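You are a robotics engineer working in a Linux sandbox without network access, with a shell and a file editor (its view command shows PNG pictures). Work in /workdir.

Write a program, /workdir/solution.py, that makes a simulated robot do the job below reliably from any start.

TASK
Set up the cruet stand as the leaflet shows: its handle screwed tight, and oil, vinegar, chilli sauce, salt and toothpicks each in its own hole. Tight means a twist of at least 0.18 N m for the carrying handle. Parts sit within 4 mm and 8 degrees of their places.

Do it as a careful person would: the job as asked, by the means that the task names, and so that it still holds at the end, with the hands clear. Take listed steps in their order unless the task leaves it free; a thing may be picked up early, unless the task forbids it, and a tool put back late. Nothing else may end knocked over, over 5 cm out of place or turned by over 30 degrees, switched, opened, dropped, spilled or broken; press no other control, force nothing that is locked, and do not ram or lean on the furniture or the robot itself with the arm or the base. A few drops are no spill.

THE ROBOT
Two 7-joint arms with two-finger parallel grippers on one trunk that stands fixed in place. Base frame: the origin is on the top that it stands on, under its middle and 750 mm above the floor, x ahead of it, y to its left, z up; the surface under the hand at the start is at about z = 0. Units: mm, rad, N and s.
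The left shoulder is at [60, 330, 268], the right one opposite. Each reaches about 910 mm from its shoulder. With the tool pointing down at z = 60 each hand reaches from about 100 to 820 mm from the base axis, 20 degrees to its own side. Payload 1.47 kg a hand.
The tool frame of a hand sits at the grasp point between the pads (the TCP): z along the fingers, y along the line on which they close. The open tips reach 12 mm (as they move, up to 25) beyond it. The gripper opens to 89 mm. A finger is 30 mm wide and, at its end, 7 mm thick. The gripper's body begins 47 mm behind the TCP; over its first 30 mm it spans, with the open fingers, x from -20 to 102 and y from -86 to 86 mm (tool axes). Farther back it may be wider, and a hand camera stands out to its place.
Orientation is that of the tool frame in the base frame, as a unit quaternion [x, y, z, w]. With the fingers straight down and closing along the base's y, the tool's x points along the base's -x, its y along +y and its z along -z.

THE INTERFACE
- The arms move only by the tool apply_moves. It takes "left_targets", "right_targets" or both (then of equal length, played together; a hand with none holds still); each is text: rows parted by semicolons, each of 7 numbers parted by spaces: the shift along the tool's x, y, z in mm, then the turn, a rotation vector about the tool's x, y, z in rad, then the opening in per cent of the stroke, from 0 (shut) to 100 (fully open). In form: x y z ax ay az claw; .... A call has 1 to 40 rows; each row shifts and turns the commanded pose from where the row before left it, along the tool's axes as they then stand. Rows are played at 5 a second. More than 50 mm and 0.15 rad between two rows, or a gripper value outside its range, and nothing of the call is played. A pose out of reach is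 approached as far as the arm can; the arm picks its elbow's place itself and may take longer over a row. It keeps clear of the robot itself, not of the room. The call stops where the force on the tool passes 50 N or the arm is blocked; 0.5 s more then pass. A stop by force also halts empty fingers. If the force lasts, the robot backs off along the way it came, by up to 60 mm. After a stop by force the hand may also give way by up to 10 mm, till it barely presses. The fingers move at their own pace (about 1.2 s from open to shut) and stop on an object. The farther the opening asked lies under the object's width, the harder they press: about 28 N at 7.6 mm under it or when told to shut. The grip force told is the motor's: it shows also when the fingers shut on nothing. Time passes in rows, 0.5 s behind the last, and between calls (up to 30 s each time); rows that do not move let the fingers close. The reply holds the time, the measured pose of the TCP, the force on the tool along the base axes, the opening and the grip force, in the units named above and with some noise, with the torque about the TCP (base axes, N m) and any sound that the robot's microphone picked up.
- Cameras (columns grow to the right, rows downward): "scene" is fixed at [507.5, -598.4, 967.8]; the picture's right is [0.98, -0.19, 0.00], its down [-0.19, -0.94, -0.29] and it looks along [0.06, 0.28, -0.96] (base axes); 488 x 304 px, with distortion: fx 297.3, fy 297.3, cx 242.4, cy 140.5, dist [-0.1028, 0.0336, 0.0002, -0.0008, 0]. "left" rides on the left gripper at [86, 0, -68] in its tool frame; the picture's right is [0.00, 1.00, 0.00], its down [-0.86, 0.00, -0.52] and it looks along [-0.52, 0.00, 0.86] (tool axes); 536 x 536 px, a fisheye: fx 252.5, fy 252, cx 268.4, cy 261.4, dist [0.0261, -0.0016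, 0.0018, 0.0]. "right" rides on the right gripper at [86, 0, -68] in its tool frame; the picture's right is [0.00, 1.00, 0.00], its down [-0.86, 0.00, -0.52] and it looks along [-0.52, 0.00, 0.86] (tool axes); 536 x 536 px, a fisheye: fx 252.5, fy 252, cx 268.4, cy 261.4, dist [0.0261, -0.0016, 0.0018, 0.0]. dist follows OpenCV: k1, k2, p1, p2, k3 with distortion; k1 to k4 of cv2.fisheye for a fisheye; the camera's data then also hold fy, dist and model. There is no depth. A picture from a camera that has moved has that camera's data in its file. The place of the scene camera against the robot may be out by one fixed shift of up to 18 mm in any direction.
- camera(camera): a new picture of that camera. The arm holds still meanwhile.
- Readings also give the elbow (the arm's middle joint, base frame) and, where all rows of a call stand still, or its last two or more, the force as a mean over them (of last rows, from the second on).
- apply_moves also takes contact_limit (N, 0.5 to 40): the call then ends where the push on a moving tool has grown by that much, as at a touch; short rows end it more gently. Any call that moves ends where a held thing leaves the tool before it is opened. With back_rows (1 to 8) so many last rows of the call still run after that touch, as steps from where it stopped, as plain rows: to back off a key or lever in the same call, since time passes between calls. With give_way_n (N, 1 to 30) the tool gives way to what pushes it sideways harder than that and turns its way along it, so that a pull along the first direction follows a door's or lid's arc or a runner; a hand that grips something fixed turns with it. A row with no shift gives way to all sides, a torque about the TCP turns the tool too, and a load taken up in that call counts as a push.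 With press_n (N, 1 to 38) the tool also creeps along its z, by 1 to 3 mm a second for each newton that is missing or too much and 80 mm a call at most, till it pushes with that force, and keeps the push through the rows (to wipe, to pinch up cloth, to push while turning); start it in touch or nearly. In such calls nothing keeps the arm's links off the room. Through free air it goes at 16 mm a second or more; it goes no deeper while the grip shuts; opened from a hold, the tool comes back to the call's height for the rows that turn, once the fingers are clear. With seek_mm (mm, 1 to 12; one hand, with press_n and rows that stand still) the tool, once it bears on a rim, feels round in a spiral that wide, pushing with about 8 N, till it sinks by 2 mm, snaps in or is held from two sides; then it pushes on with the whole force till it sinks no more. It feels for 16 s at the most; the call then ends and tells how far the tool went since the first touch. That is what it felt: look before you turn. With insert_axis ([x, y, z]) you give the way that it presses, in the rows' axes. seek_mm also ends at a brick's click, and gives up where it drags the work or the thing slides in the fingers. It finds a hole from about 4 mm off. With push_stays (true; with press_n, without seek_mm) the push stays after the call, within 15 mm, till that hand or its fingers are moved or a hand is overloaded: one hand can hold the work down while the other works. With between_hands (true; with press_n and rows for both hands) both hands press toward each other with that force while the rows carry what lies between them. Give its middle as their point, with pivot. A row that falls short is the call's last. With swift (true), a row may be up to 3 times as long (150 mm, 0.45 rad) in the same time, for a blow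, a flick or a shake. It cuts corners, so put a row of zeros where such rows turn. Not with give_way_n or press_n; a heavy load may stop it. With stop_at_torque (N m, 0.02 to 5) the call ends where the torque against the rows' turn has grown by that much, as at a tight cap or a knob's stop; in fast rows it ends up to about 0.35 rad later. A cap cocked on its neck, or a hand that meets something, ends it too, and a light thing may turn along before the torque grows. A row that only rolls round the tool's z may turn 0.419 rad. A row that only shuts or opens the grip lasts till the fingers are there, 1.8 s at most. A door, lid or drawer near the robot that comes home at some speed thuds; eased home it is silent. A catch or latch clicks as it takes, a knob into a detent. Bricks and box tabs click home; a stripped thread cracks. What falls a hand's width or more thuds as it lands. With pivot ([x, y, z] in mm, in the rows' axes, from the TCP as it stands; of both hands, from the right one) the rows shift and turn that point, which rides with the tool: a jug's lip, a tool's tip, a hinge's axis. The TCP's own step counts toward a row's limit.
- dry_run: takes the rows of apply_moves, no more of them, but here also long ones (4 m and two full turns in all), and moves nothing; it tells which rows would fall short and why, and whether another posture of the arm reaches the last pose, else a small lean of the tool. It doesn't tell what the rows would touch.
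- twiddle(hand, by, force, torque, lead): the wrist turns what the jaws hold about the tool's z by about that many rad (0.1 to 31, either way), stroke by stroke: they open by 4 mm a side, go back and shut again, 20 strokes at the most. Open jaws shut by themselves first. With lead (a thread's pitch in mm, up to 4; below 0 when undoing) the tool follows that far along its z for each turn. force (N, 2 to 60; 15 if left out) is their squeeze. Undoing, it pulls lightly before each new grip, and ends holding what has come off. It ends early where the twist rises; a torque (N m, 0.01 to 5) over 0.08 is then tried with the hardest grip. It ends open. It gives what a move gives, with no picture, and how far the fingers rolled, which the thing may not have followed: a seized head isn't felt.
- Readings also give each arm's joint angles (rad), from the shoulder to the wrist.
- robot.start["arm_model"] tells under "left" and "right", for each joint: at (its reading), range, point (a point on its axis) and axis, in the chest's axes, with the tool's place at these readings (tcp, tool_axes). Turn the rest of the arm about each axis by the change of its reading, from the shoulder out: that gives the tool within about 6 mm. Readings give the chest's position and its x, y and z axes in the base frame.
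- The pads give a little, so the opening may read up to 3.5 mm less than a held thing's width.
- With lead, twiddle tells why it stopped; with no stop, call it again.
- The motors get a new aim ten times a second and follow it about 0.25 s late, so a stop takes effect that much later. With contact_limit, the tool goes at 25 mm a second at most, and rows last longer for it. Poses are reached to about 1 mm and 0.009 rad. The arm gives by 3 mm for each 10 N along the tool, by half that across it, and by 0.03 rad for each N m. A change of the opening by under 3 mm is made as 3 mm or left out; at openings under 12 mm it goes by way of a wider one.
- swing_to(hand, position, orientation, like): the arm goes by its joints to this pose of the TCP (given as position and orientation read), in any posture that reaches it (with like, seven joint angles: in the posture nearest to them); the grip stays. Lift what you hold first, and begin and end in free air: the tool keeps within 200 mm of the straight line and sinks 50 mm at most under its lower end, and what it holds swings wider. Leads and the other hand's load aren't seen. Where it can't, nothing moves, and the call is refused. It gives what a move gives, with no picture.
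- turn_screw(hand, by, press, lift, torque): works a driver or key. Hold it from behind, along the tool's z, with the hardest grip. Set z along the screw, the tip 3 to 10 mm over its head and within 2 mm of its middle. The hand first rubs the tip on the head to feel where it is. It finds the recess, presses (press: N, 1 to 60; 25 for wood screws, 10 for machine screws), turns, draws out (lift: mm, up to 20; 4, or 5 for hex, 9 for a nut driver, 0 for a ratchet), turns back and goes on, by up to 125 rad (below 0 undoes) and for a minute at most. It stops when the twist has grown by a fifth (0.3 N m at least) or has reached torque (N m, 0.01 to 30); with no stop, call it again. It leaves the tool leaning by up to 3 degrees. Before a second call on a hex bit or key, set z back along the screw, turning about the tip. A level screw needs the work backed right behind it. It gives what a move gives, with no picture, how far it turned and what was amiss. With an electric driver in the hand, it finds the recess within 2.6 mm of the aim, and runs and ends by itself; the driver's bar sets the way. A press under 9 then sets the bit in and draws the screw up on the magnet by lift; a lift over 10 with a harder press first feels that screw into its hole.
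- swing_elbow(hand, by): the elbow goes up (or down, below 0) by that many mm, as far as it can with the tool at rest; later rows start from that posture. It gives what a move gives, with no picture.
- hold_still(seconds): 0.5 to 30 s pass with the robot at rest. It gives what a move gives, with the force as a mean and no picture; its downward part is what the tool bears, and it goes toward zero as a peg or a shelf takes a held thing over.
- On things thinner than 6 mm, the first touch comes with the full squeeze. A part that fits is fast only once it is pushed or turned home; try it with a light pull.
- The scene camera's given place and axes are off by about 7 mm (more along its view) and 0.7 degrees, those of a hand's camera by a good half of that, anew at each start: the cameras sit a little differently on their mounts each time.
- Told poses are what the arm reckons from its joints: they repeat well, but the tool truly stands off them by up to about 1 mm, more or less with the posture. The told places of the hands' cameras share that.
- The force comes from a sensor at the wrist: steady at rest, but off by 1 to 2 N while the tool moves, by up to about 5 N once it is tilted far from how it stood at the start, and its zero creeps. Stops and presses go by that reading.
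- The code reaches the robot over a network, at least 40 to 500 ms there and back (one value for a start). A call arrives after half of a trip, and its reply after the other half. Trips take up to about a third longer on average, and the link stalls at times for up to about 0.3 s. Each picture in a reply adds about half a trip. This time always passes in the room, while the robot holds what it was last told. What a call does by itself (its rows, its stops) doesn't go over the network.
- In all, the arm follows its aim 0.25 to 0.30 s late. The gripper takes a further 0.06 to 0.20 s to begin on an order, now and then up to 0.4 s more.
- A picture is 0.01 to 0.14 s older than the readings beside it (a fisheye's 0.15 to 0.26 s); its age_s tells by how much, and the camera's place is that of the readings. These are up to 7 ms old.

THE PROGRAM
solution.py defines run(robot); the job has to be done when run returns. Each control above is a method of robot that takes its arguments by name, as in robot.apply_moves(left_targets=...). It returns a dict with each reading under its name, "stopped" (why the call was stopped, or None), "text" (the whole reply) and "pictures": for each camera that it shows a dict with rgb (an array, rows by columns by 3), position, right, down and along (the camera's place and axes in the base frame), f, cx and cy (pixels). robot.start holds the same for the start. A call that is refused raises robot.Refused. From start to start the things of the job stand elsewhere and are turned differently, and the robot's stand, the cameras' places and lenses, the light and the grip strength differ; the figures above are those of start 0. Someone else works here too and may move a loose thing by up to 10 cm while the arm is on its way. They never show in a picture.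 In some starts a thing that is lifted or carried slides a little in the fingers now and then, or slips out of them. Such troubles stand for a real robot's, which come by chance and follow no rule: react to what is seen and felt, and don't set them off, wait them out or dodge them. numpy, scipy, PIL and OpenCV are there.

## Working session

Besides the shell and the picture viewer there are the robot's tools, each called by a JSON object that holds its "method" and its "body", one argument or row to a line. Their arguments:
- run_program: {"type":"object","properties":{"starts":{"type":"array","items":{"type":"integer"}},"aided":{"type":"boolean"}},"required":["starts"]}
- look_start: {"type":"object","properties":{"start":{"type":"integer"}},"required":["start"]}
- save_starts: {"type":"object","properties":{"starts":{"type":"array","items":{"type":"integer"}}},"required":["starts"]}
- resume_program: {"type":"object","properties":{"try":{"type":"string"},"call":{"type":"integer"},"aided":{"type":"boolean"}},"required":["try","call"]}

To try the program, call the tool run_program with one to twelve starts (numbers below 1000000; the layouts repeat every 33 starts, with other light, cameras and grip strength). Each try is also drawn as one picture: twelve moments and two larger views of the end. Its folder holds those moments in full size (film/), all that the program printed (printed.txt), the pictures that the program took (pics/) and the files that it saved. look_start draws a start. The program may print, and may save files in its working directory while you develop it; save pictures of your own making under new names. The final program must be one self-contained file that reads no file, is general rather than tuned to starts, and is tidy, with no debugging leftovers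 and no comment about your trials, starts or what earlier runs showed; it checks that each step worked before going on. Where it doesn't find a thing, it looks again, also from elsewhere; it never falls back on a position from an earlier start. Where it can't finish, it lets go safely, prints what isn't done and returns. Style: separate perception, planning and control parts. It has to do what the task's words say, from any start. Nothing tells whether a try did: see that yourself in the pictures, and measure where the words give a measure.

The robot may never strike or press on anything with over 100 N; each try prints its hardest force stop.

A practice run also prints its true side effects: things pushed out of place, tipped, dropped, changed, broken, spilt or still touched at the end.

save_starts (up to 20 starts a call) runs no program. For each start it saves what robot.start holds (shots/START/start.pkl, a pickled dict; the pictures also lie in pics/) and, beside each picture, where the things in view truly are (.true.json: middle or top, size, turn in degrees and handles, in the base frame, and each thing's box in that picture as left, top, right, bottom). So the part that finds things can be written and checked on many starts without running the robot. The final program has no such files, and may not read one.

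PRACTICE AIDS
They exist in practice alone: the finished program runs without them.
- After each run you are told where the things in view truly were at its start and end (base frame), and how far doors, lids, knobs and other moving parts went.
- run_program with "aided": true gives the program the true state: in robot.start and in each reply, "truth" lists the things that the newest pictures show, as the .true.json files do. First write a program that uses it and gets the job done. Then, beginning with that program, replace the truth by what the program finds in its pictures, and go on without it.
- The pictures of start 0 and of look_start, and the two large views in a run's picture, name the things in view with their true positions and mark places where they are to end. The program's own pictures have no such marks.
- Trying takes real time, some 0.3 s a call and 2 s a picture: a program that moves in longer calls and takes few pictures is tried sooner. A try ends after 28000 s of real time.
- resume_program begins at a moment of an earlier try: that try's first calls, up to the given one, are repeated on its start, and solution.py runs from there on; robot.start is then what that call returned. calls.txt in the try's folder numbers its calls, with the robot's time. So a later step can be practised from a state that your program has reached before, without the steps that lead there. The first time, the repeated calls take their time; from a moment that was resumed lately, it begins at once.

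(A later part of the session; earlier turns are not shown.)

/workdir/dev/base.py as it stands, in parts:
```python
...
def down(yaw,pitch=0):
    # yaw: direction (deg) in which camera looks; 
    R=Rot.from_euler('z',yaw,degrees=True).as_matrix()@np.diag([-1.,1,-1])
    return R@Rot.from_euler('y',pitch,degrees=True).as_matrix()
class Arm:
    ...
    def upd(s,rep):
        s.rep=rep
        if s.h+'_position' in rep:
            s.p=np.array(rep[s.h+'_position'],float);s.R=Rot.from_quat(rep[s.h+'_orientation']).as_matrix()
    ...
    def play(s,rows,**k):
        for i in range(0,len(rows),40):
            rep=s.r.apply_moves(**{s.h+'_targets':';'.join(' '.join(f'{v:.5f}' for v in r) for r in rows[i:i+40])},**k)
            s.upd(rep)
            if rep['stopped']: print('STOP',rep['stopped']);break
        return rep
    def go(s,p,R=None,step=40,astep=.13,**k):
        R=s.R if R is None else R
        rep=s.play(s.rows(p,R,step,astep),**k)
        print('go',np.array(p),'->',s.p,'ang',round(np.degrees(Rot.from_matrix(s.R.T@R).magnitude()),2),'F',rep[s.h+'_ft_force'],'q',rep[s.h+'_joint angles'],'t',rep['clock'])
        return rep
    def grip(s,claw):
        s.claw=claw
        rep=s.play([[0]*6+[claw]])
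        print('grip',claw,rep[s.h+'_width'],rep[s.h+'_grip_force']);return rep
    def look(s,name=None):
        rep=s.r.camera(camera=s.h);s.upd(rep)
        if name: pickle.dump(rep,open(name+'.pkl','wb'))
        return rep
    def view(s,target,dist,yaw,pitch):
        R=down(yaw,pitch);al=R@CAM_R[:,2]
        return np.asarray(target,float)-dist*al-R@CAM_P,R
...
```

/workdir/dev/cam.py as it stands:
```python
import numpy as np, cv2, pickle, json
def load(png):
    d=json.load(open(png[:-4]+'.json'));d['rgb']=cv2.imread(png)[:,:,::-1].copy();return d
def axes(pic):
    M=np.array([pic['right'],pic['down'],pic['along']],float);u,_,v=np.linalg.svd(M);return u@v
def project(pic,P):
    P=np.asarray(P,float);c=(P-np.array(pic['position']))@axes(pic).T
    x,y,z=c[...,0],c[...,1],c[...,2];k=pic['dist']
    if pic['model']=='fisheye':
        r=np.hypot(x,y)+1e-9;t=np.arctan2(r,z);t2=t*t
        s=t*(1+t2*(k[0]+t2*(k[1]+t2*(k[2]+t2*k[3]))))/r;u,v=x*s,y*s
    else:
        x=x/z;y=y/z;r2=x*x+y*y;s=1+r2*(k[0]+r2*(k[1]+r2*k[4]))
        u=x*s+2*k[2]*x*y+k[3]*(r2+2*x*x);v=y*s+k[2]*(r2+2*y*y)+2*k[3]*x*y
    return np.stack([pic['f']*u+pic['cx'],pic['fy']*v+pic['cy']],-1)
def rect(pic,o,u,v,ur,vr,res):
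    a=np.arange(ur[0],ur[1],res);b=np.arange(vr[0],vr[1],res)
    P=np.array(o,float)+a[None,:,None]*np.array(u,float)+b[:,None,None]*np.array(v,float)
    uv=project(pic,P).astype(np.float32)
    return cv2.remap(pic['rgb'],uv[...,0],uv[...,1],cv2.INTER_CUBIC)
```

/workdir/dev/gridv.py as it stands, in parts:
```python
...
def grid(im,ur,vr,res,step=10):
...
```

View /workdir/tmp/m.png

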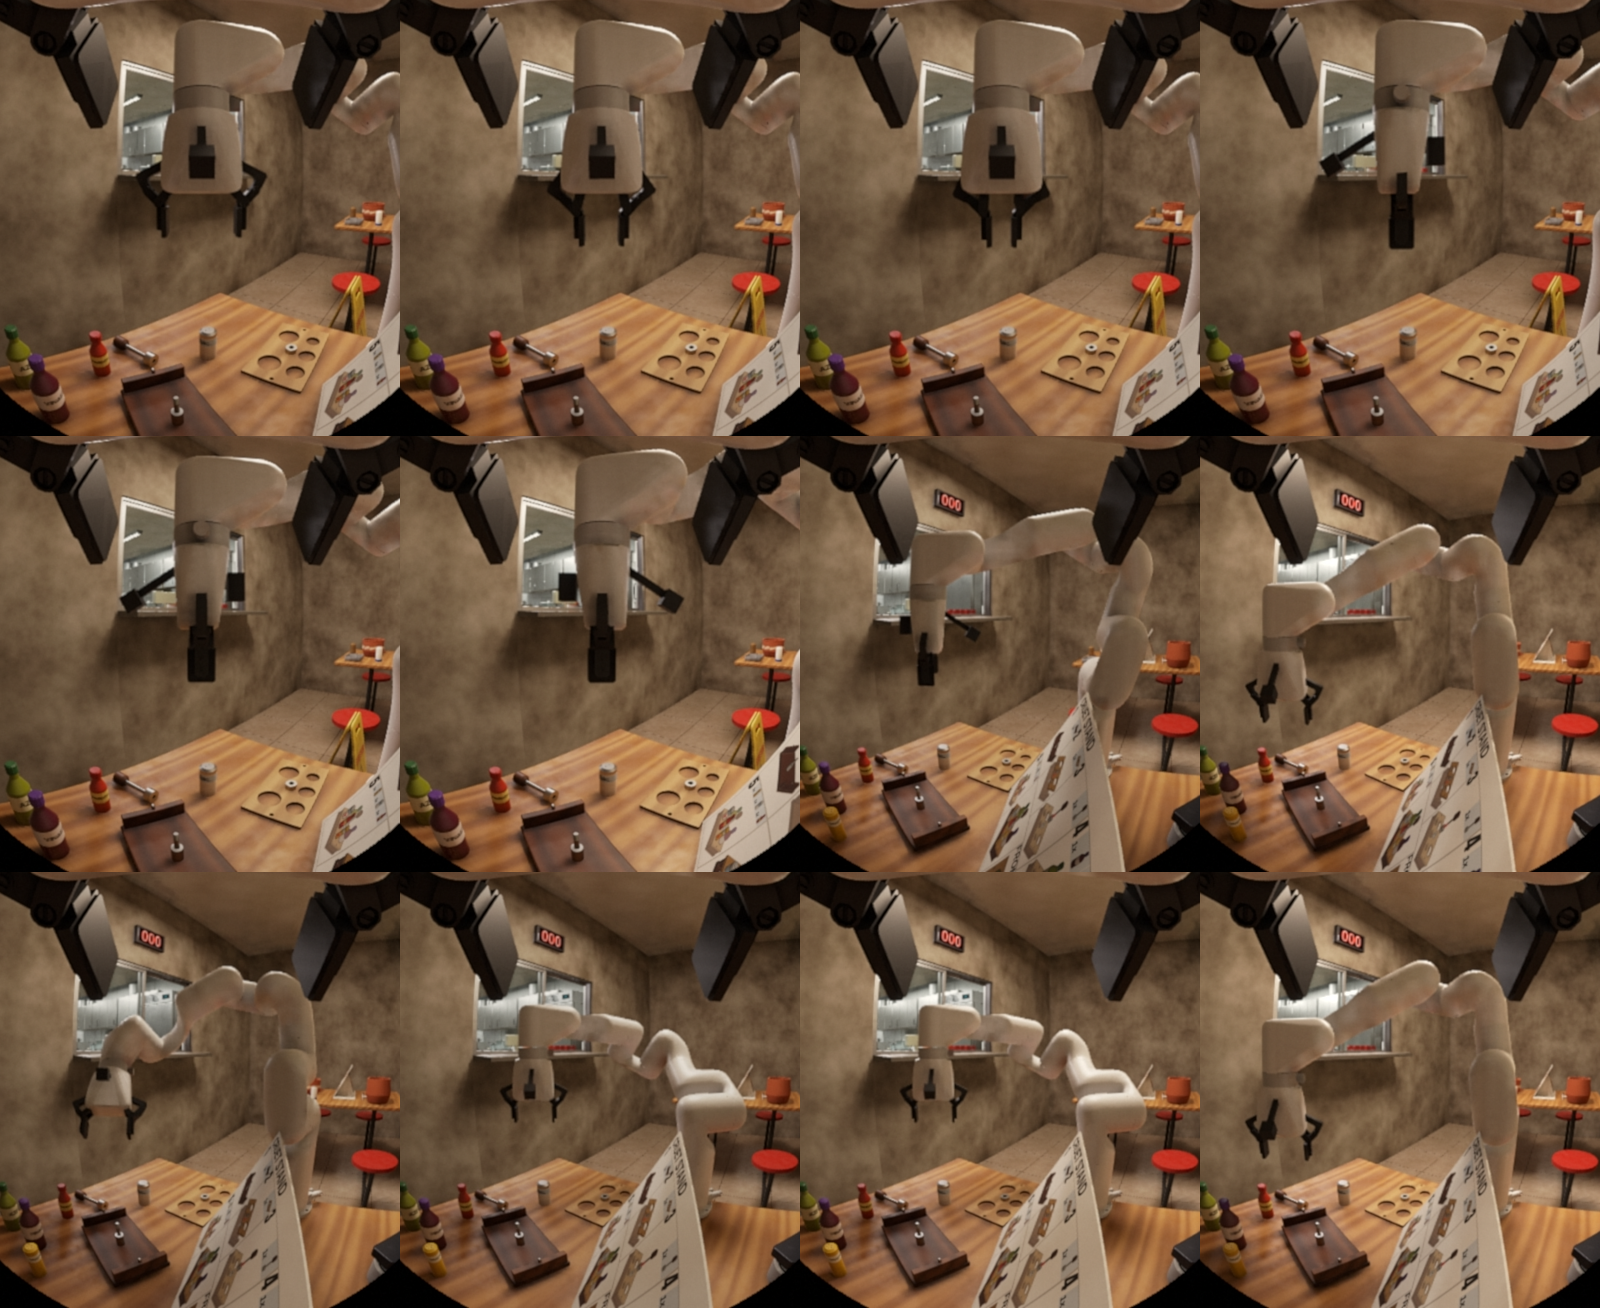

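```bash
cd /workdir; cat > dev/kin.py <<'E'
import numpy as np,cv2
from scipy.spatial.transform import Rotation as Rot
def fk(model,q,chest=np.array([0,0,268.])):
    R=np.eye(3);t=np.zeros(3);P=[];A=[]
    for p,a,d in zip(np.array(model['point']),np.array(model['axis']),np.array(q)-model['at']):
        a=a/np.linalg.norm(a)
        P.append(R@p+t);A.append(R@a);Ri=Rot.from_rotvec(a*d).as_matrix();t=t+R@(p-Ri@p);R=R@Ri
    return np.array(P)+chest,np.array(A),R@np.array(model['tcp'])+t+chest,R@np.array(model['tool_axes']).T
E
cat > tmp/a.py <<'E'
import sys;sys.path.insert(0,'dev')
from cam import *;from kin import *;from gridv import grid
import glob
np.set_printoptions(precision=2,suppress=True,linewidth=170)
st=pickle.load(open('runs/008_start38/start.pkl','rb'))
for h in ('left','right'):
    P,A,p,R=fk(st['arm_model'][h],np.zeros(7));print(h,'\n',np.c_[P,A],p,'\n',R)
reps=[pickle.load(open(f,'rb')) for f in sorted(glob.glob('runs/008_start38/v*.pkl'))]
for r in reps:
    P,A,p,R=fk(st['arm_model']['right'],r['right_joint angles']);print(p-r['right_position'],end='')
ims=[]
for k,ax in [(0,1),(2,1),(4,0)]:
    r=reps[k];R=Rot.from_quat(r['right_orientation']).as_matrix()
    pic=dict(r['pictures']['left']);pic['rgb']=(255*(pic['rgb']/255)**.6).astype(np.uint8)
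    ims.append(grid(rect(pic,r['right_position'],R[:,ax],R[:,2],(-125,125),(-320,40),.5),(-125,125),(-320,40),.5))
cv2.imwrite('tmp/m.png',np.hstack(ims))
E
python3 tmp/a.py
```

```text
left 
 [[  60.    330.    268.      0.      0.     -1.  ]
 [  60.    330.    268.      0.      1.      0.  ]
 [  59.98  330.    561.     -0.      0.     -1.  ]
 [ 112.49  329.98  561.      0.      1.      0.  ]
 [  34.93  330.    903.45    0.      0.     -1.  ]
 [  34.93  330.    903.45    0.      1.      0.  ]
 [ -41.16  329.99 1000.44   -0.      0.     -1.  ]] [ -41.15  329.9  1150.24] 
 [[-1. -0.  0.]
 [ 0. -1. -0.]
 [ 0. -0.  1.]]
right 
 [[  60.   -330.    268.      0.      0.      1.  ]
 [  60.   -330.    268.     -0.      1.      0.  ]
 [  60.04 -329.95  561.01    0.      0.      1.  ]
 [ 112.57 -329.9   561.01   -0.      1.     -0.  ]
 [  35.09 -329.97  903.48    0.      0.      1.  ]
 [  35.09 -329.97  903.48    0.      1.     -0.  ]
 [ -40.91 -329.89 1000.46    0.      0.      1.  ]] [ -40.87 -329.88 1150.26] 
 [[-1. -0.  0.]
 [ 0. -1.  0.]
 [ 0.  0.  1.]]Traceback (most recent call last):
  File "/workdir/tmp/a.py", line 10, in <module>
    P,A,p,R=fk(st['arm_model']['right'],r['right_joint angles']);print(p-r['right_position'],end='')
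                                        ~^^^^^^^^^^^^^^^^^^^^^^
KeyError: 'right_joint angles'
```

View /workdir/tmp/m.png

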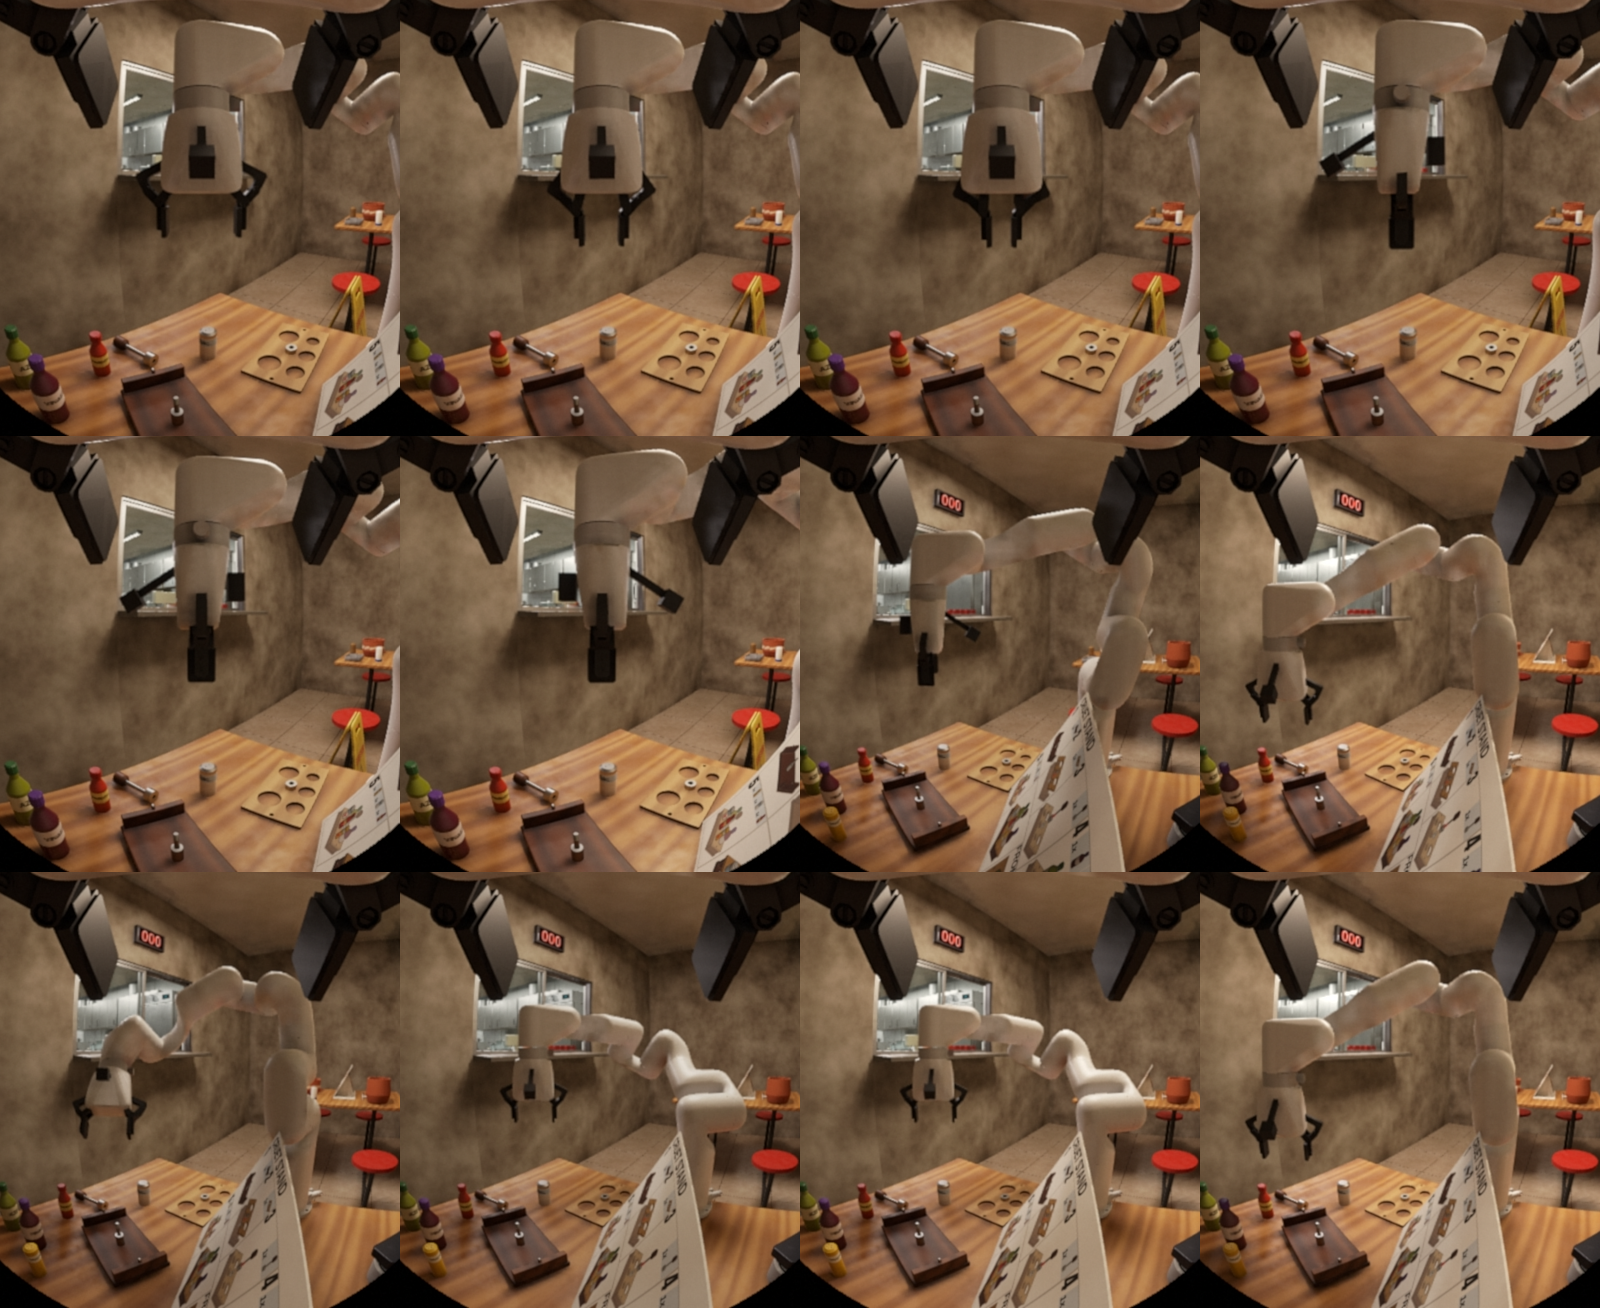

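```bash
cd /workdir; cat > dev/e6.py <<'E'
def swing(a,p,R,like=None):
    k={} if like is None else dict(like=[float(v) for v in like])
    try: rep=a.r.swing_to(hand=a.h,position=[float(v) for v in p],orientation=Rot.from_matrix(R).as_quat().tolist(),**k);a.upd(rep)
    except a.r.Refused as e: print('refused',e);return
    print('swing',a.h,like,a.p,rep[a.h+'_joint angles'],rep['clock'])
def run(robot):
    A={h:Arm(robot,h) for h in ('left','right')}
    M=robot.start['arm_model']
    pickle.dump(robot.start,open('start.pkl','wb'))
    def toq(h,q):
        P,Ax,p,R=fk(M[h],q); swing(A[h],p,R,q)
    for h,s in (('left',1),('right',-1)):
        a=A[h]; a.go([a.p[0],a.p[1],430]); 
    for h,s in (('left',1),('right',-1)):
        A[h].go([420,330*s,430])
    k=0
    for h,o,s in (('right','left',-1),('left','right',1)):
        l=A[o]
        def shot():
            nonlocal k
            r=l.play([[0]*6+[100]]*2); r=dict(r); r['pictures']=l.look()['pictures']; r['h']=h
            pickle.dump(r,open(f'v{k:02d}.pkl','wb'));k+=1
        toq(h,[0,-.4,0,1.7,0,1.2,0])
        p,R=l.view([230,330*s,480],480,90*s,-59); swing(l,p,R); shot()
        toq(h,[0,-.4,1.57*-1,1.7,0,1.2,0]); shot()
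        toq(h,[-1.57,-.4,0,1.7,0,1.2,0]); shot()
        toq(h,[-1.57,-.4,1.57,1.7,1.57,1.2,0]); shot()
        toq(h,[0,-.4,0,1.7,0,1.2,0])
        p,R=l.view([440,330*s,420],300,90*s,-59); swing(l,p,R)
        a=A[h]
        swing(a,[440,330*s,340],down(90*s),[0,-.4,0,1.7,0,1.2,-.8]); shot()
        a.grip(28); shot(); swing(a,[440,330*s,340],down(180*s),[0,-.4,0,1.7,0,1.2,.8]); shot(); a.grip(100)
        swing(l,[420,-330*s,430],down(0),[0,-.4,0,1.7,0,1.2,-2.3])
E
cat dev/base.py dev/kin.py dev/e6.py > solution.py
```

```text
(no output)
```

{"method": "run_program", "body": {
  "starts": [11],
  "aided": true
}}

```text
start 11: the program ran to its end; ended at 88 s after 56 calls; force stops 2, the hardest at 63 N; side effects: none; picture: runs/009_start11/film.png
truly, at the start (base frame, mm): cruet base middle [300.0, 460.0, 37.0], turned 180.0 degrees; cruet plate middle [537.0, 472.0, 10.0], turned 12.0 degrees; olive oil cruet middle [179.0, 571.0, 63.0], turned -61.0 degrees; vinegar cruet middle [65.0, 501.0, 63.0], turned -177.0 degrees; chilli sauce cruet middle [219.0, 334.0, 48.0], turned 147.0 degrees; salt shaker middle [390.0, 345.0, 35.0], turned 1.0 degrees; toothpick holder middle [103.0, 584.0, 38.0], turned 58.0 degrees; carrying handle middle [309.0, 615.0, 14.0], turned 88.0 degrees; leaflet middle [293.0, 145.0, 133.0], turned -177.0 degrees
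truly, at the end (base frame, mm): cruet base middle [300.0, 460.0, 37.0], turned 180.0 degrees; cruet plate middle [537.0, 472.0, 10.0], turned 12.0 degrees; olive oil cruet middle [179.0, 571.0, 63.0], turned -61.0 degrees; vinegar cruet middle [65.0, 501.0, 63.0], turned -177.0 degrees; chilli sauce cruet middle [219.0, 334.0, 48.0], turned 147.0 degrees; salt shaker middle [390.0, 345.0, 35.0], turned 1.0 degrees; toothpick holder middle [103.0, 584.0, 38.0], turned 58.0 degrees; carrying handle middle [309.0, 615.0, 14.0], turned 88.0 degrees; leaflet middle [293.0, 145.0, 133.0], turned -177.0 degrees
30.2] ang 0.11 F [-0.4, 0.1, 0.2] q [0.304, -0.353, -0.229, 1.798, -0.077, 1.688, -3.063] t 8.3
swing right [0, -0.4, 0, 1.7, 0, 1.2, 0] [ 511.6 -330.   572.3] [-0.023, -0.4, 0.016, 1.698, 0.012, 1.204, -0.005] 12.4
swing left None [230.4  47.8 517.6] [0.298, -0.958, 0.073, 2.334, 1.025, 1.375, 1.922] 15.1
swing right [0, -0.4, -1.57, 1.7, 0, 1.2, 0] [ 420.3 -638.1  537.3] [0.002, -0.41, -0.604, 1.703, -0.023, 1.196, 0.044] 18.1
swing right [-1.57, -0.4, 0, 1.7, 0, 1.2, 0] [ 398.2 -650.2  541.9] [-0.22, -0.415, -0.435, 1.738, -0.08, 1.178, 0.08] 20.5
swing right [-1.57, -0.4, 1.57, 1.7, 1.57, 1.2, 0] [620.5 -24.2 470.5] [-1.566, -0.379, 1.583, 1.702, 1.555, 1.18, 0.0] 24.6
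swing right [0, -0.4, 0, 1.7, 0, 1.2, 0] [ 511.8 -330.5  572.5] [-0.002, -0.401, -0.002, 1.702, 0.005, 1.199, -0.009] 28.3
swing left None [ 439.6 -133.   457.4] [0.565, -0.045, 0.106, 1.812, 1.038, 0.897, 1.761] 30.2
swing right [0, -0.4, 0, 1.7, 0, 1.2, -0.8] [ 440.  -329.3  339.7] [0.595, -0.389, -0.48, 2.058, -0.18, 1.431, -1.398] 32.6
grip 28 24.8 0.2
swing right [0, -0.4, 0, 1.7, 0, 1.2, 0.8] [ 440.1 -330.3  339.9] [0.55, -0.377, -0.445, 2.053, -0.164, 1.435, 0.159] 38.8
grip 100 88.8 0.0
swing left [0, -0.4, 0, 1.7, 0, 1.2, -2.3] [420.2 330.2 429.8] [0.689, -0.407, -0.501, 1.796, -0.188, 1.702, -2.946] 47.6
swing left [0, -0.4, 0, 1.7, 0, 1.2, 0] [512.2 329.9 572.2] [0.002, -0.405, -0.002, 1.709, 0.0, 1.192, -0.002] 51.6
swing right None [229.9 -48.2 517.7] [0.745, -0.466, -0.251, 1.906, -2.327, -1.208, -1.189] 55.5
swing left [0, -0.4, -1.57, 1.7, 0, 1.2, 0] [ 18.6 864.4 363.6] [0.002, -0.408, -1.569, 1.698, -0.007, 1.204, -0.002] 59.1
swing left [-1.57, -0.4, 0, 1.7, 0, 1.2, 0] [ 60.2 781.8 572.4] [-1.517, -0.4, -0.035, 1.7, -0.028, 1.201, 0.021] 62.7
swing left [-1.57, -0.4, 1.57, 1.7, 1.57, 1.2, 0] [620.7  24.  470.1] [-1.574, -0.379, 1.592, 1.698, 1.552, 1.182, -0.002] 66.7
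swing left [0, -0.4, 0, 1.7, 0, 1.2, 0] [512.2 329.6 572.4] [-0.003, -0.396, 0.003, 1.695, 0.002, 1.204, 0.002] 70.3
swing right None [439.9 132.8 457.2] [0.415, 0.527, 0.23, 0.935, -2.363, -1.138, -1.126] 72.2
swing left [0, -0.4, 0, 1.7, 0, 1.2, -0.8] [440.2 329.8 339.4] [0.604, -0.386, -0.487, 2.053, -0.18, 1.436, -1.398] 74.5
grip 28 25.2 0.0
swing left [0, -0.4, 0, 1.7, 0, 1.2, 0.8] [440.  329.5 339.7] [0.562, -0.379, -0.456, 2.053, -0.164, 1.435, 0.155] 81.0
grip 100 88.8 0.0
swing right [0, -0.4, 0, 1.7, 0, 1.2, -2.3] [ 419.3 -329.7  429.7] [0.637, -0.394, -0.464, 1.794, -0.171, 1.703, -2.962] 88.4
```

```bash
cd /workdir; cat > tmp/a.py <<'E'
import sys;sys.path.insert(0,'dev')
from cam import *;from kin import *;from gridv import grid
import glob
np.set_printoptions(precision=2,suppress=True,linewidth=170)
st=pickle.load(open('runs/009_start11/start.pkl','rb'))
reps=[pickle.load(open(f,'rb')) for f in sorted(glob.glob('runs/009_start11/v*.pkl'))]
for r in reps:
    h=r['h'];P,A,p,R=fk(st['arm_model'][h],r[h+'_joint angles']);print(p-r[h+'_position'],end='')
def pc(r):
    pic=dict(list(r['pictures'].values())[0]);pic['rgb']=(255*(pic['rgb']/255)**.6).astype(np.uint8);return pic
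ims=[]
for k,ax in [(4,1),(5,1),(6,0)]:
    r=reps[k];R=Rot.from_quat(r['right_orientation']).as_matrix()
    ims.append(grid(rect(pc(r),r['right_position'],R[:,ax],R[:,2],(-125,125),(-320,40),.5),(-125,125),(-320,40),.5))
cv2.imwrite('tmp/m.png',np.hstack(ims))
ims=[cv2.resize(pc(reps[k])['rgb'][::-1,::-1,::-1][100:,68:468],None,fx=1,fy=1) for k in (0,1,2,3,7,8,9,10)]
cv2.imwrite('tmp/m2.png',np.vstack([np.hstack(ims[:4]),np.hstack(ims[4:])]))
E
python3 tmp/a.py
```

```text
[-0.16  0.57  0.43][ 0.36  0.46 -0.25][-0.22  0.05 -0.16][-0.33  0.34  0.13][-0.1   0.07  0.42][-0.1   0.07  0.52][-0.44  0.27  0.06][-0.44  0.09  0.43][-0.15 -0.24 -0.16][ 0.58 -0.07  0.01][0.39 0.13 0.29][-0.1   0.65  0.  ][-0.1   0.65  0.1 ][-0.27  0.27 -0.01]
```

View /workdir/tmp/m.png

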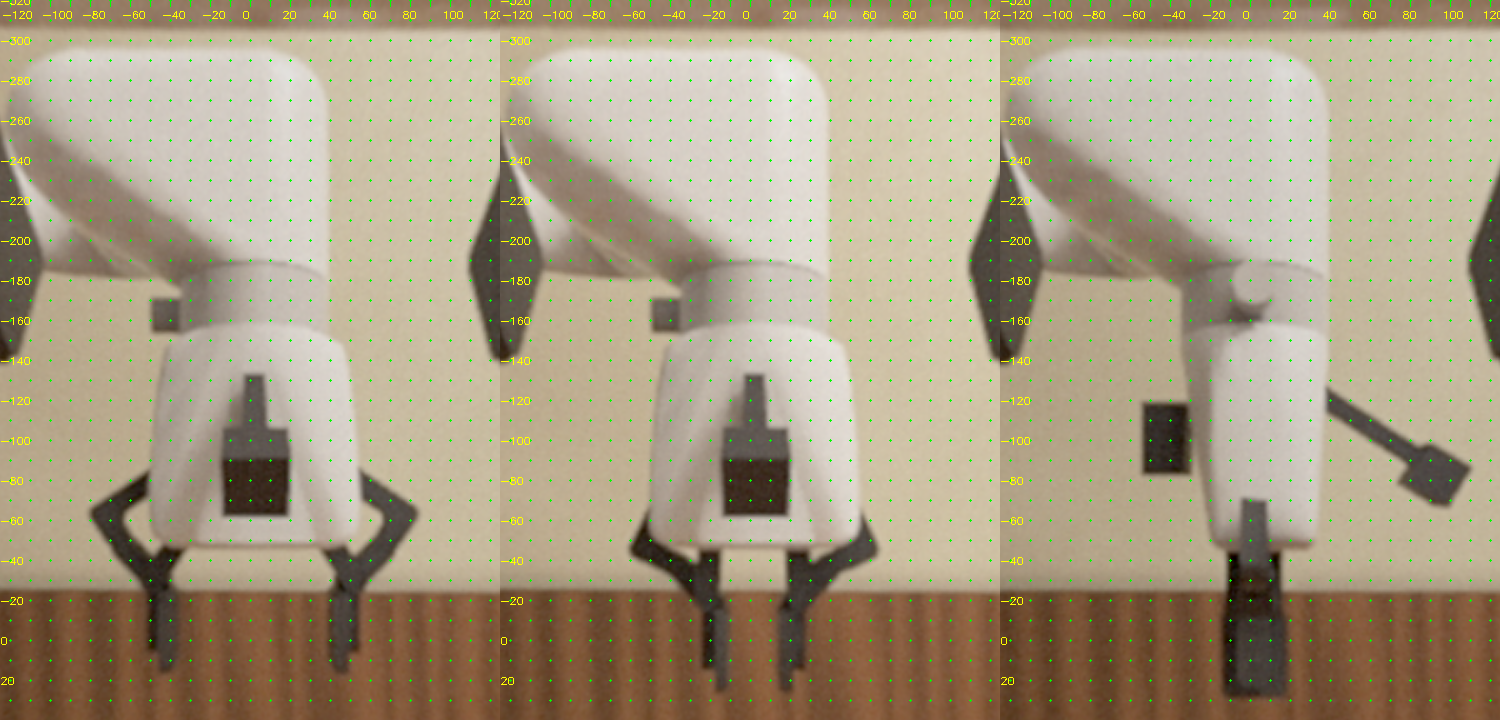

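View /workdir/tmp/m2.png

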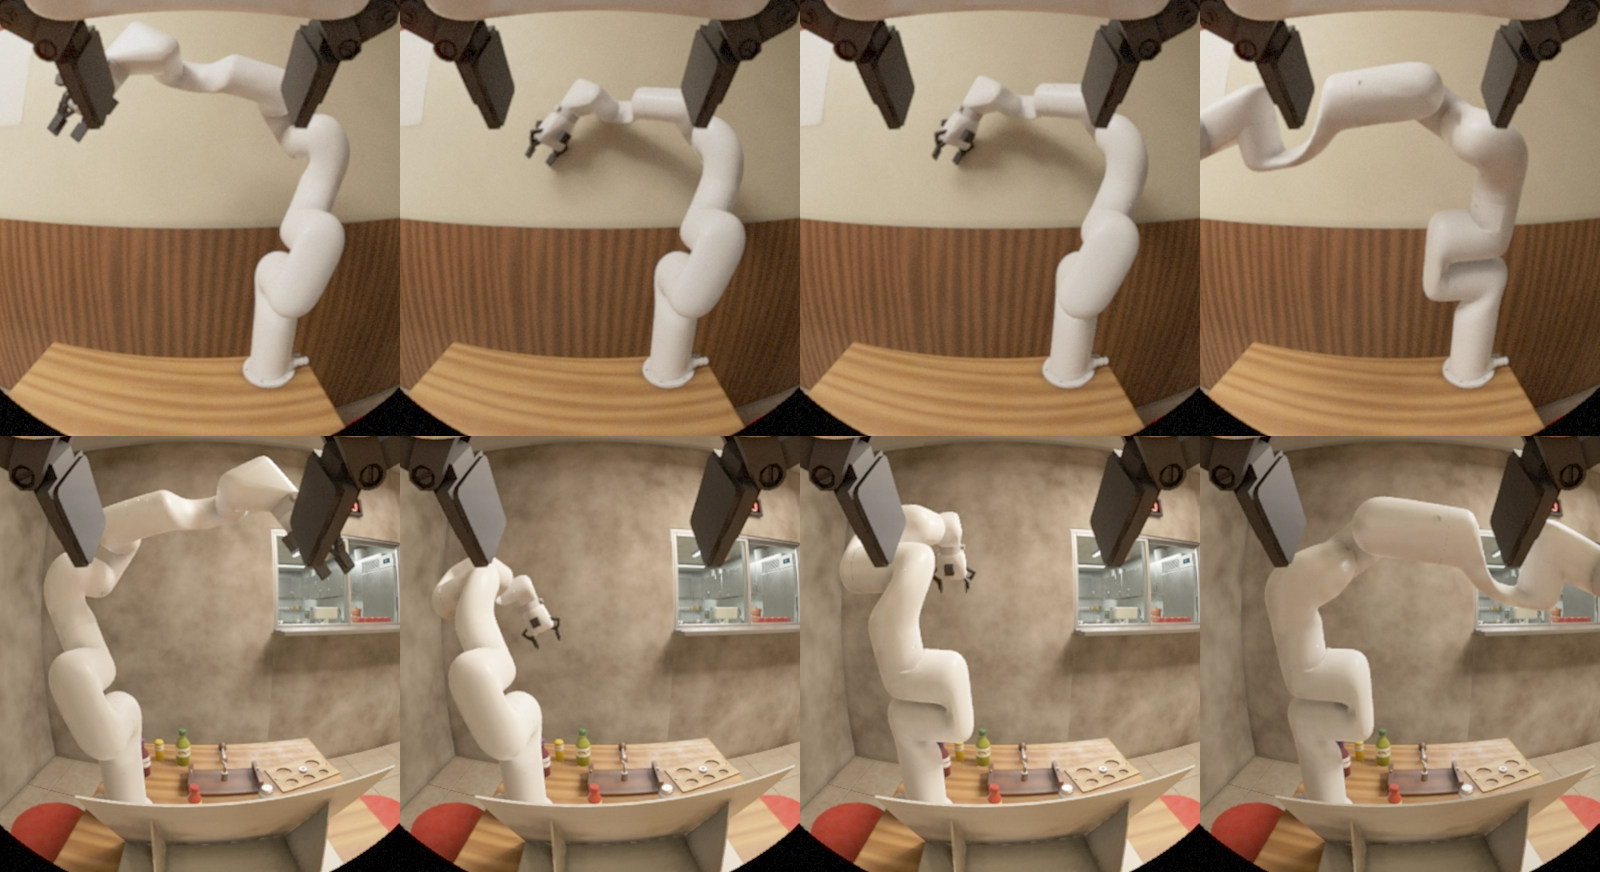

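```bash
cd /workdir; cat > tmp/a.py <<'E'
import sys;sys.path.insert(0,'dev')
from cam import *;from kin import *;from gridv import grid
import glob
st=pickle.load(open('runs/009_start11/start.pkl','rb'))
st8=pickle.load(open('runs/008_start38/start.pkl','rb'))
reps=[pickle.load(open(f,'rb')) for f in sorted(glob.glob('runs/009_start11/v*.pkl'))]
def pc(r):
    pic=dict(list(r['pictures'].values())[0]);pic['rgb']=(255*(pic['rgb']/255)**.8).astype(np.uint8);return pic
# right arm, zero pose (upright); link index = number of joints before it
CAPS=[(0,(0,0,-268),(0,0,-60),48),(1,(0,0,0),(0,45,0),50),
(2,(0,72,0),(0,72,135),48),(2,(0,72,135),(0,0,135),50),
(3,(0,0,135),(0,0,230),46),(3,(0,0,230),(52,25,293),46),(3,(52,25,293),(52,-20,293),46),
(4,(52,-55,293),(-25,-45,380),44),(4,(-25,-10,380),(-25,0,500),46),
(5,(-25,0,500),(-25,65,580),32),(5,(-25,65,580),(-25,65,635),36),
(6,(-25,15,635),(-25,-15,635),46),(6,(-25,0,635),(-101,0,625),46),(6,(-101,0,625),(-101,0,720),40)]
def frames(model,q):
    def chain(q):
        R=np.eye(3);t=np.zeros(3);F=[(R,t)]
        for p,a,d in zip(np.array(model['point']),np.array(model['axis']),np.array(q)-model['at']):
            a=a/np.linalg.norm(a);Ri=Rot.from_rotvec(a*d).as_matrix();t=t+R@(p-Ri@p);R=R@Ri;F.append((R,t))
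        return F
    return [(R@R0.T,t-R@R0.T@t0) for (R,t),(R0,t0) in zip(chain(q),chain(np.zeros(7)))]
def overlay(pic,h,q,model,z=2):
    im=cv2.resize(pic['rgb'][:,:,::-1],None,fx=z,fy=z,interpolation=cv2.INTER_CUBIC);F=frames(model,q);m=np.array([1,1 if h=='right' else -1,1])
    S=np.array(model['point'][0])
    for l,a,b,r in CAPS:
        R,t=F[l];pts=[]
        for c in (a,b):
            c=R@(np.array(c)*m+S)+t+[0,0,268];d=c-pic['position'];d/=np.linalg.norm(d);u=np.cross(d,[.1,.2,1]);u/=np.linalg.norm(u);v=np.cross(d,u)
            an=np.linspace(0,6.28,30)[:,None];pts.append(project(pic,c+r*(u*np.cos(an)+v*np.sin(an))))
        cv2.polylines(im,[cv2.convexHull(np.int32(np.vstack(pts)*z))],True,[(255,0,0),(0,160,0),(0,0,255),(255,0,255),(0,140,255),(200,200,0),(0,0,0)][l],1)
    return im
ims=[overlay(pc(reps[k]),reps[k]['h'],reps[k][reps[k]['h']+'_joint angles'],st['arm_model'][reps[k]['h']],1.5)[::-1,::-1][170:750,100:700] for k in (0,3,7,9)]
for k,q in [(7,[-0.623,0.115,0.644,2.012,-0.079,1.037,-1.515]),(8,[-0.871,0.059,0.522,2.04,0.705,1.419,-2.166])]:
    r=pickle.load(open(f'runs/008_start38/v{k:02d}.pkl','rb'));ims.append(overlay(pc(r),'right',q,st8['arm_model']['right'],1.5)[::-1,::-1][170:750,100:700])
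cv2.imwrite('tmp/m2.png',np.vstack([np.hstack(ims[:3]),np.hstack(ims[3:])]))
E
python3 tmp/a.py; cp tmp/a.py dev/armview.py
```

```text
(no output)
```

View /workdir/tmp/m2.png

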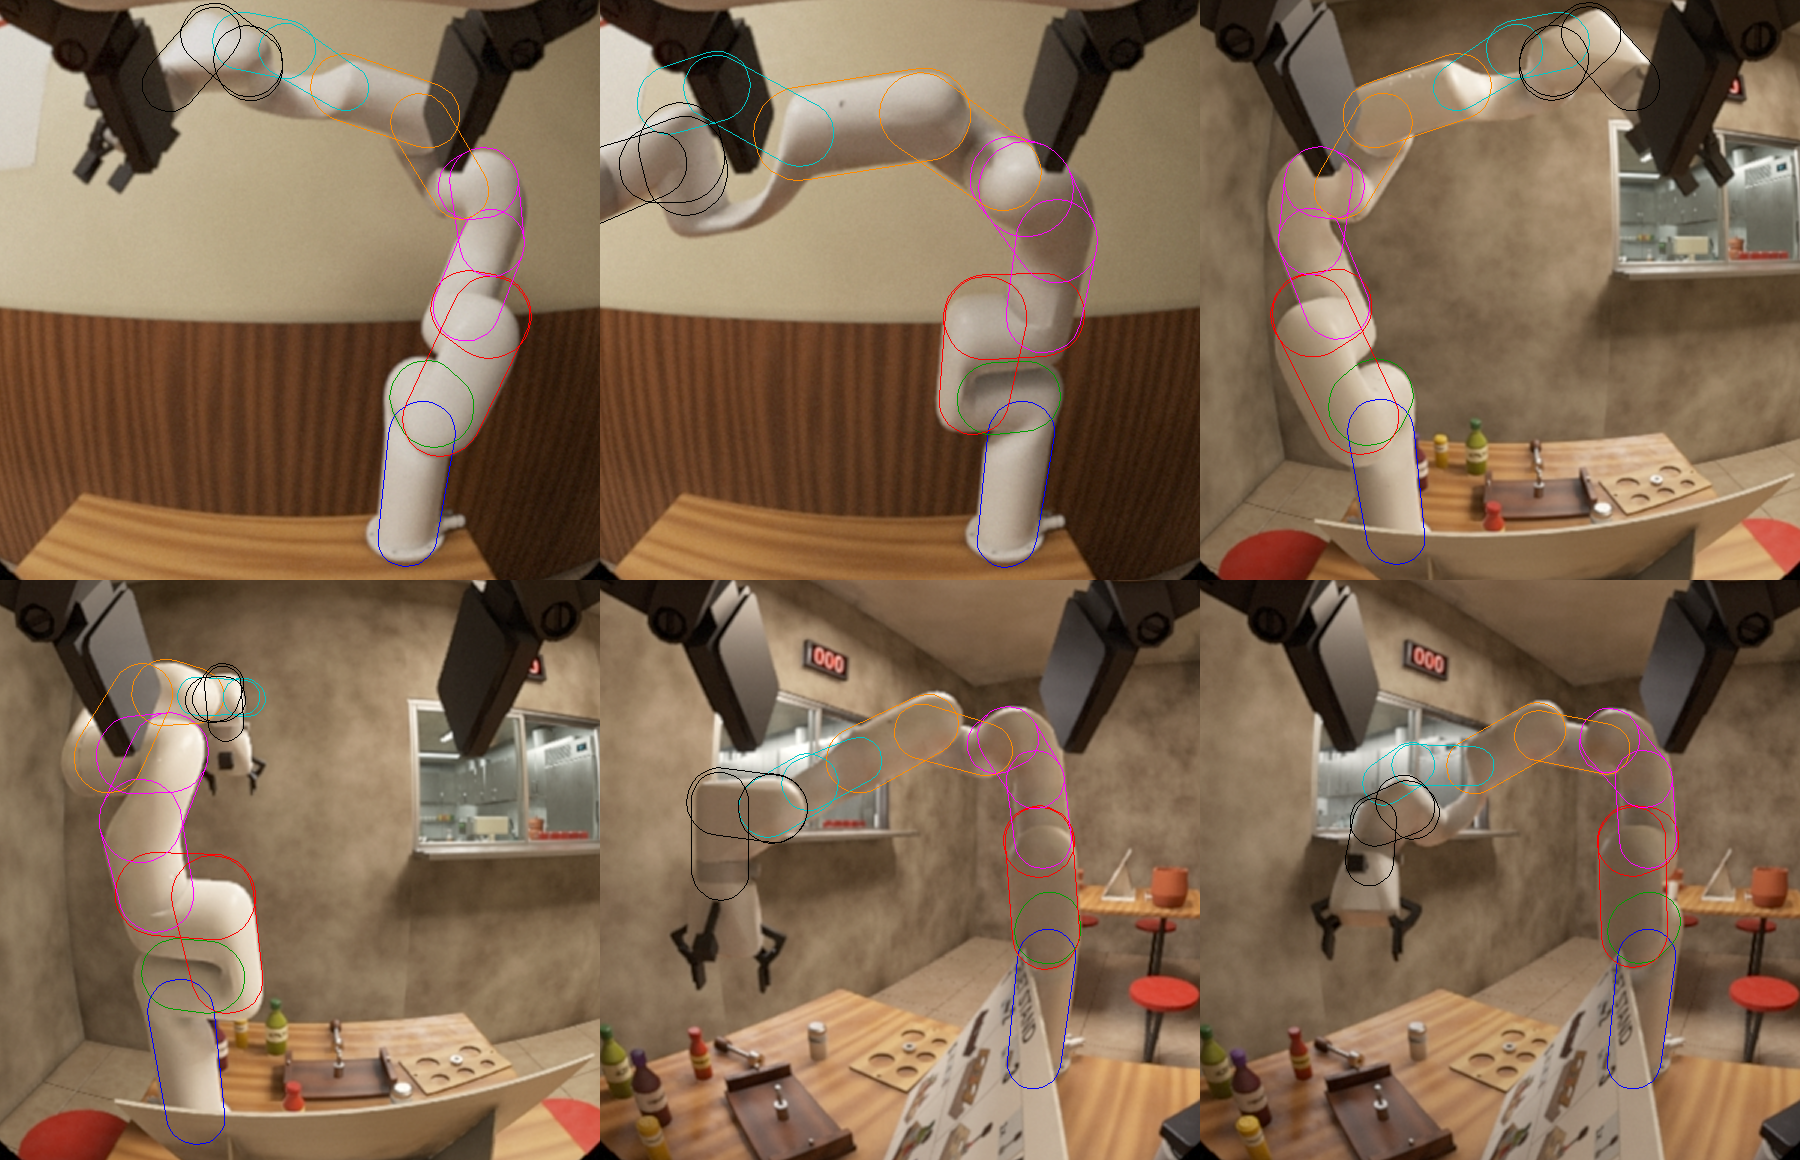

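```bash
cd /workdir; cat > tmp/a.py <<'E'
import json,pickle,numpy as np
for s in range(33):
    th={}
    for c in ['scene','left','right']:
        for t in json.load(open(f'shots/{s}/pics/000_{c}.true.json'))['things']: th[t['name']]=t
    st=pickle.load(open(f'shots/{s}/start.pkl','rb'))
    t=th['leaflet'];yw=np.radians(t['yaw']); u=np.array([np.cos(yw),np.sin(yw)]); n=np.array([np.sin(yw),-np.cos(yw)])
    sg=np.sign(th['cruet base']['centre'][1]);S=np.array([60,330*sg]);h='left' if sg>0 else 'right'
    pts=np.array(t['centre'][:2])+np.linspace(-210,210,85)[:,None]*u-n*85
    d=np.linalg.norm(pts-S,axis=1);k=d.argmin();v=pts[k]-S
    bad=[]
    for q1 in np.arange(-1.5,2.6,.05):
        b=S+80*np.array([-np.sin(q1),-sg*np.cos(q1)])
        if np.linalg.norm(pts-b,axis=1).min()<52+10: bad.append(q1)
    sc=st['pictures']['scene'];hit=sc['position']-sc['along']*sc['position'][2]/sc['along'][2]
    pol=[(np.linalg.norm(np.array(x['centre'][:2])-S),np.degrees(np.arctan2((x['centre'][1]-S[1])*sg,x['centre'][0]-S[0]))) for nme,x in th.items() if nme!='leaflet'];pol=np.array(pol)
    print(s,h,'d %.0f'%d[k],'bad q1',np.round([min(bad),max(bad)],2) if bad else '','q1',st[h+'_joint angles'][0],'scene',hit[:2].round(),'r',pol[:,0].min().round(),pol[:,0].max().round(),'az',pol[:,1].min().round(),pol[:,1].max().round())
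E
python3 tmp/a.py
```

```text
0 right d 130 bad q1 [-0.45  0.25] q1 1.007 scene [ 564. -315.] r 300.0 621.0 az -26.0 41.0
1 left d 136 bad q1 [-0.3   0.15] q1 1.026 scene [479. 429.] r 248.0 625.0 az -10.0 38.0
2 left d 178 bad q1  q1 -0.997 scene [531. 390.] r 234.0 605.0 az -13.0 38.0
3 right d 213 bad q1  q1 -1.066 scene [ 396. -335.] r 239.0 524.0 az -22.0 54.0
4 right d 228 bad q1  q1 -1.087 scene [ 547. -305.] r 278.0 685.0 az -35.0 33.0
5 right d 113 bad q1 [-0.7   0.35] q1 0.946 scene [ 632. -245.] r 223.0 697.0 az -17.0 22.0
6 left d 219 bad q1  q1 -0.674 scene [421. 360.] r 164.0 588.0 az -32.0 39.0
7 right d 170 bad q1  q1 -1.145 scene [ 508. -376.] r 391.0 665.0 az -24.0 37.0
8 right d 149 bad q1  q1 1.115 scene [ 642. -299.] r 270.0 661.0 az -26.0 39.0
9 left d 207 bad q1  q1 -1.29 scene [481. 375.] r 175.0 630.0 az -11.0 37.0
10 left d 102 bad q1 [-0.85  0.4 ] q1 0.935 scene [323. 168.] r 313.0 636.0 az -23.0 46.0
11 left d 282 bad q1  q1 -1.511 scene [239. 428.] r 159.0 498.0 az 1.0 88.0
12 left d 153 bad q1  q1 -1.515 scene [518. 339.] r 237.0 621.0 az -8.0 50.0
13 right d 215 bad q1  q1 -1.335 scene [ 577. -304.] r 332.0 636.0 az -26.0 34.0
14 right d 193 bad q1  q1 -0.906 scene [ 488. -343.] r 247.0 662.0 az -17.0 31.0
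15 left d 157 bad q1  q1 -0.733 scene [547. 374.] r 330.0 592.0 az -13.0 35.0
16 right d 157 bad q1  q1 1.021 scene [ 497. -310.] r 370.0 708.0 az -27.0 35.0
17 right d 216 bad q1  q1 1.225 scene [ 484. -203.] r 226.0 580.0 az -34.0 20.0
18 left d 174 bad q1  q1 -0.806 scene [482. 406.] r 251.0 638.0 az -15.0 46.0
19 right d 172 bad q1  q1 -1.08 scene [ 537. -223.] r 264.0 654.0 az -28.0 35.0
20 left d 159 bad q1  q1 -1.522 scene [350. 484.] r 197.0 602.0 az -6.0 46.0
21 right d 148 bad q1  q1 1.836 scene [ 526. -398.] r 237.0 607.0 az -21.0 52.0
22 right d 168 bad q1  q1 -1.274 scene [ 557. -368.] r 258.0 711.0 az -23.0 23.0
23 left d 198 bad q1  q1 -1.515 scene [413. 414.] r 192.0 672.0 az -13.0 41.0
24 left d 175 bad q1  q1 -0.836 scene [494. 391.] r 219.0 658.0 az -13.0 44.0
25 right d 209 bad q1  q1 -1.009 scene [ 429. -219.] r 203.0 606.0 az -42.0 26.0
26 right d 168 bad q1  q1 -1.166 scene [ 593. -290.] r 353.0 688.0 az -22.0 34.0
27 right d 202 bad q1  q1 -1.295 scene [ 578. -332.] r 240.0 663.0 az -17.0 33.0
28 left d 191 bad q1  q1 -0.845 scene [509. 334.] r 260.0 633.0 az -10.0 32.0
29 left d 115 bad q1 [-1.1 -0.1] q1 -0.26 scene [474. 421.] r 129.0 627.0 az -3.0 58.0
30 right d 180 bad q1  q1 -1.127 scene [ 558. -273.] r 246.0 644.0 az -19.0 31.0
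31 left d 197 bad q1  q1 -1.028 scene [438. 356.] r 158.0 640.0 az -17.0 49.0
32 left d 198 bad q1  q1 -0.752 scene [383. 367.] r 217.0 558.0 az -21.0 47.0
```

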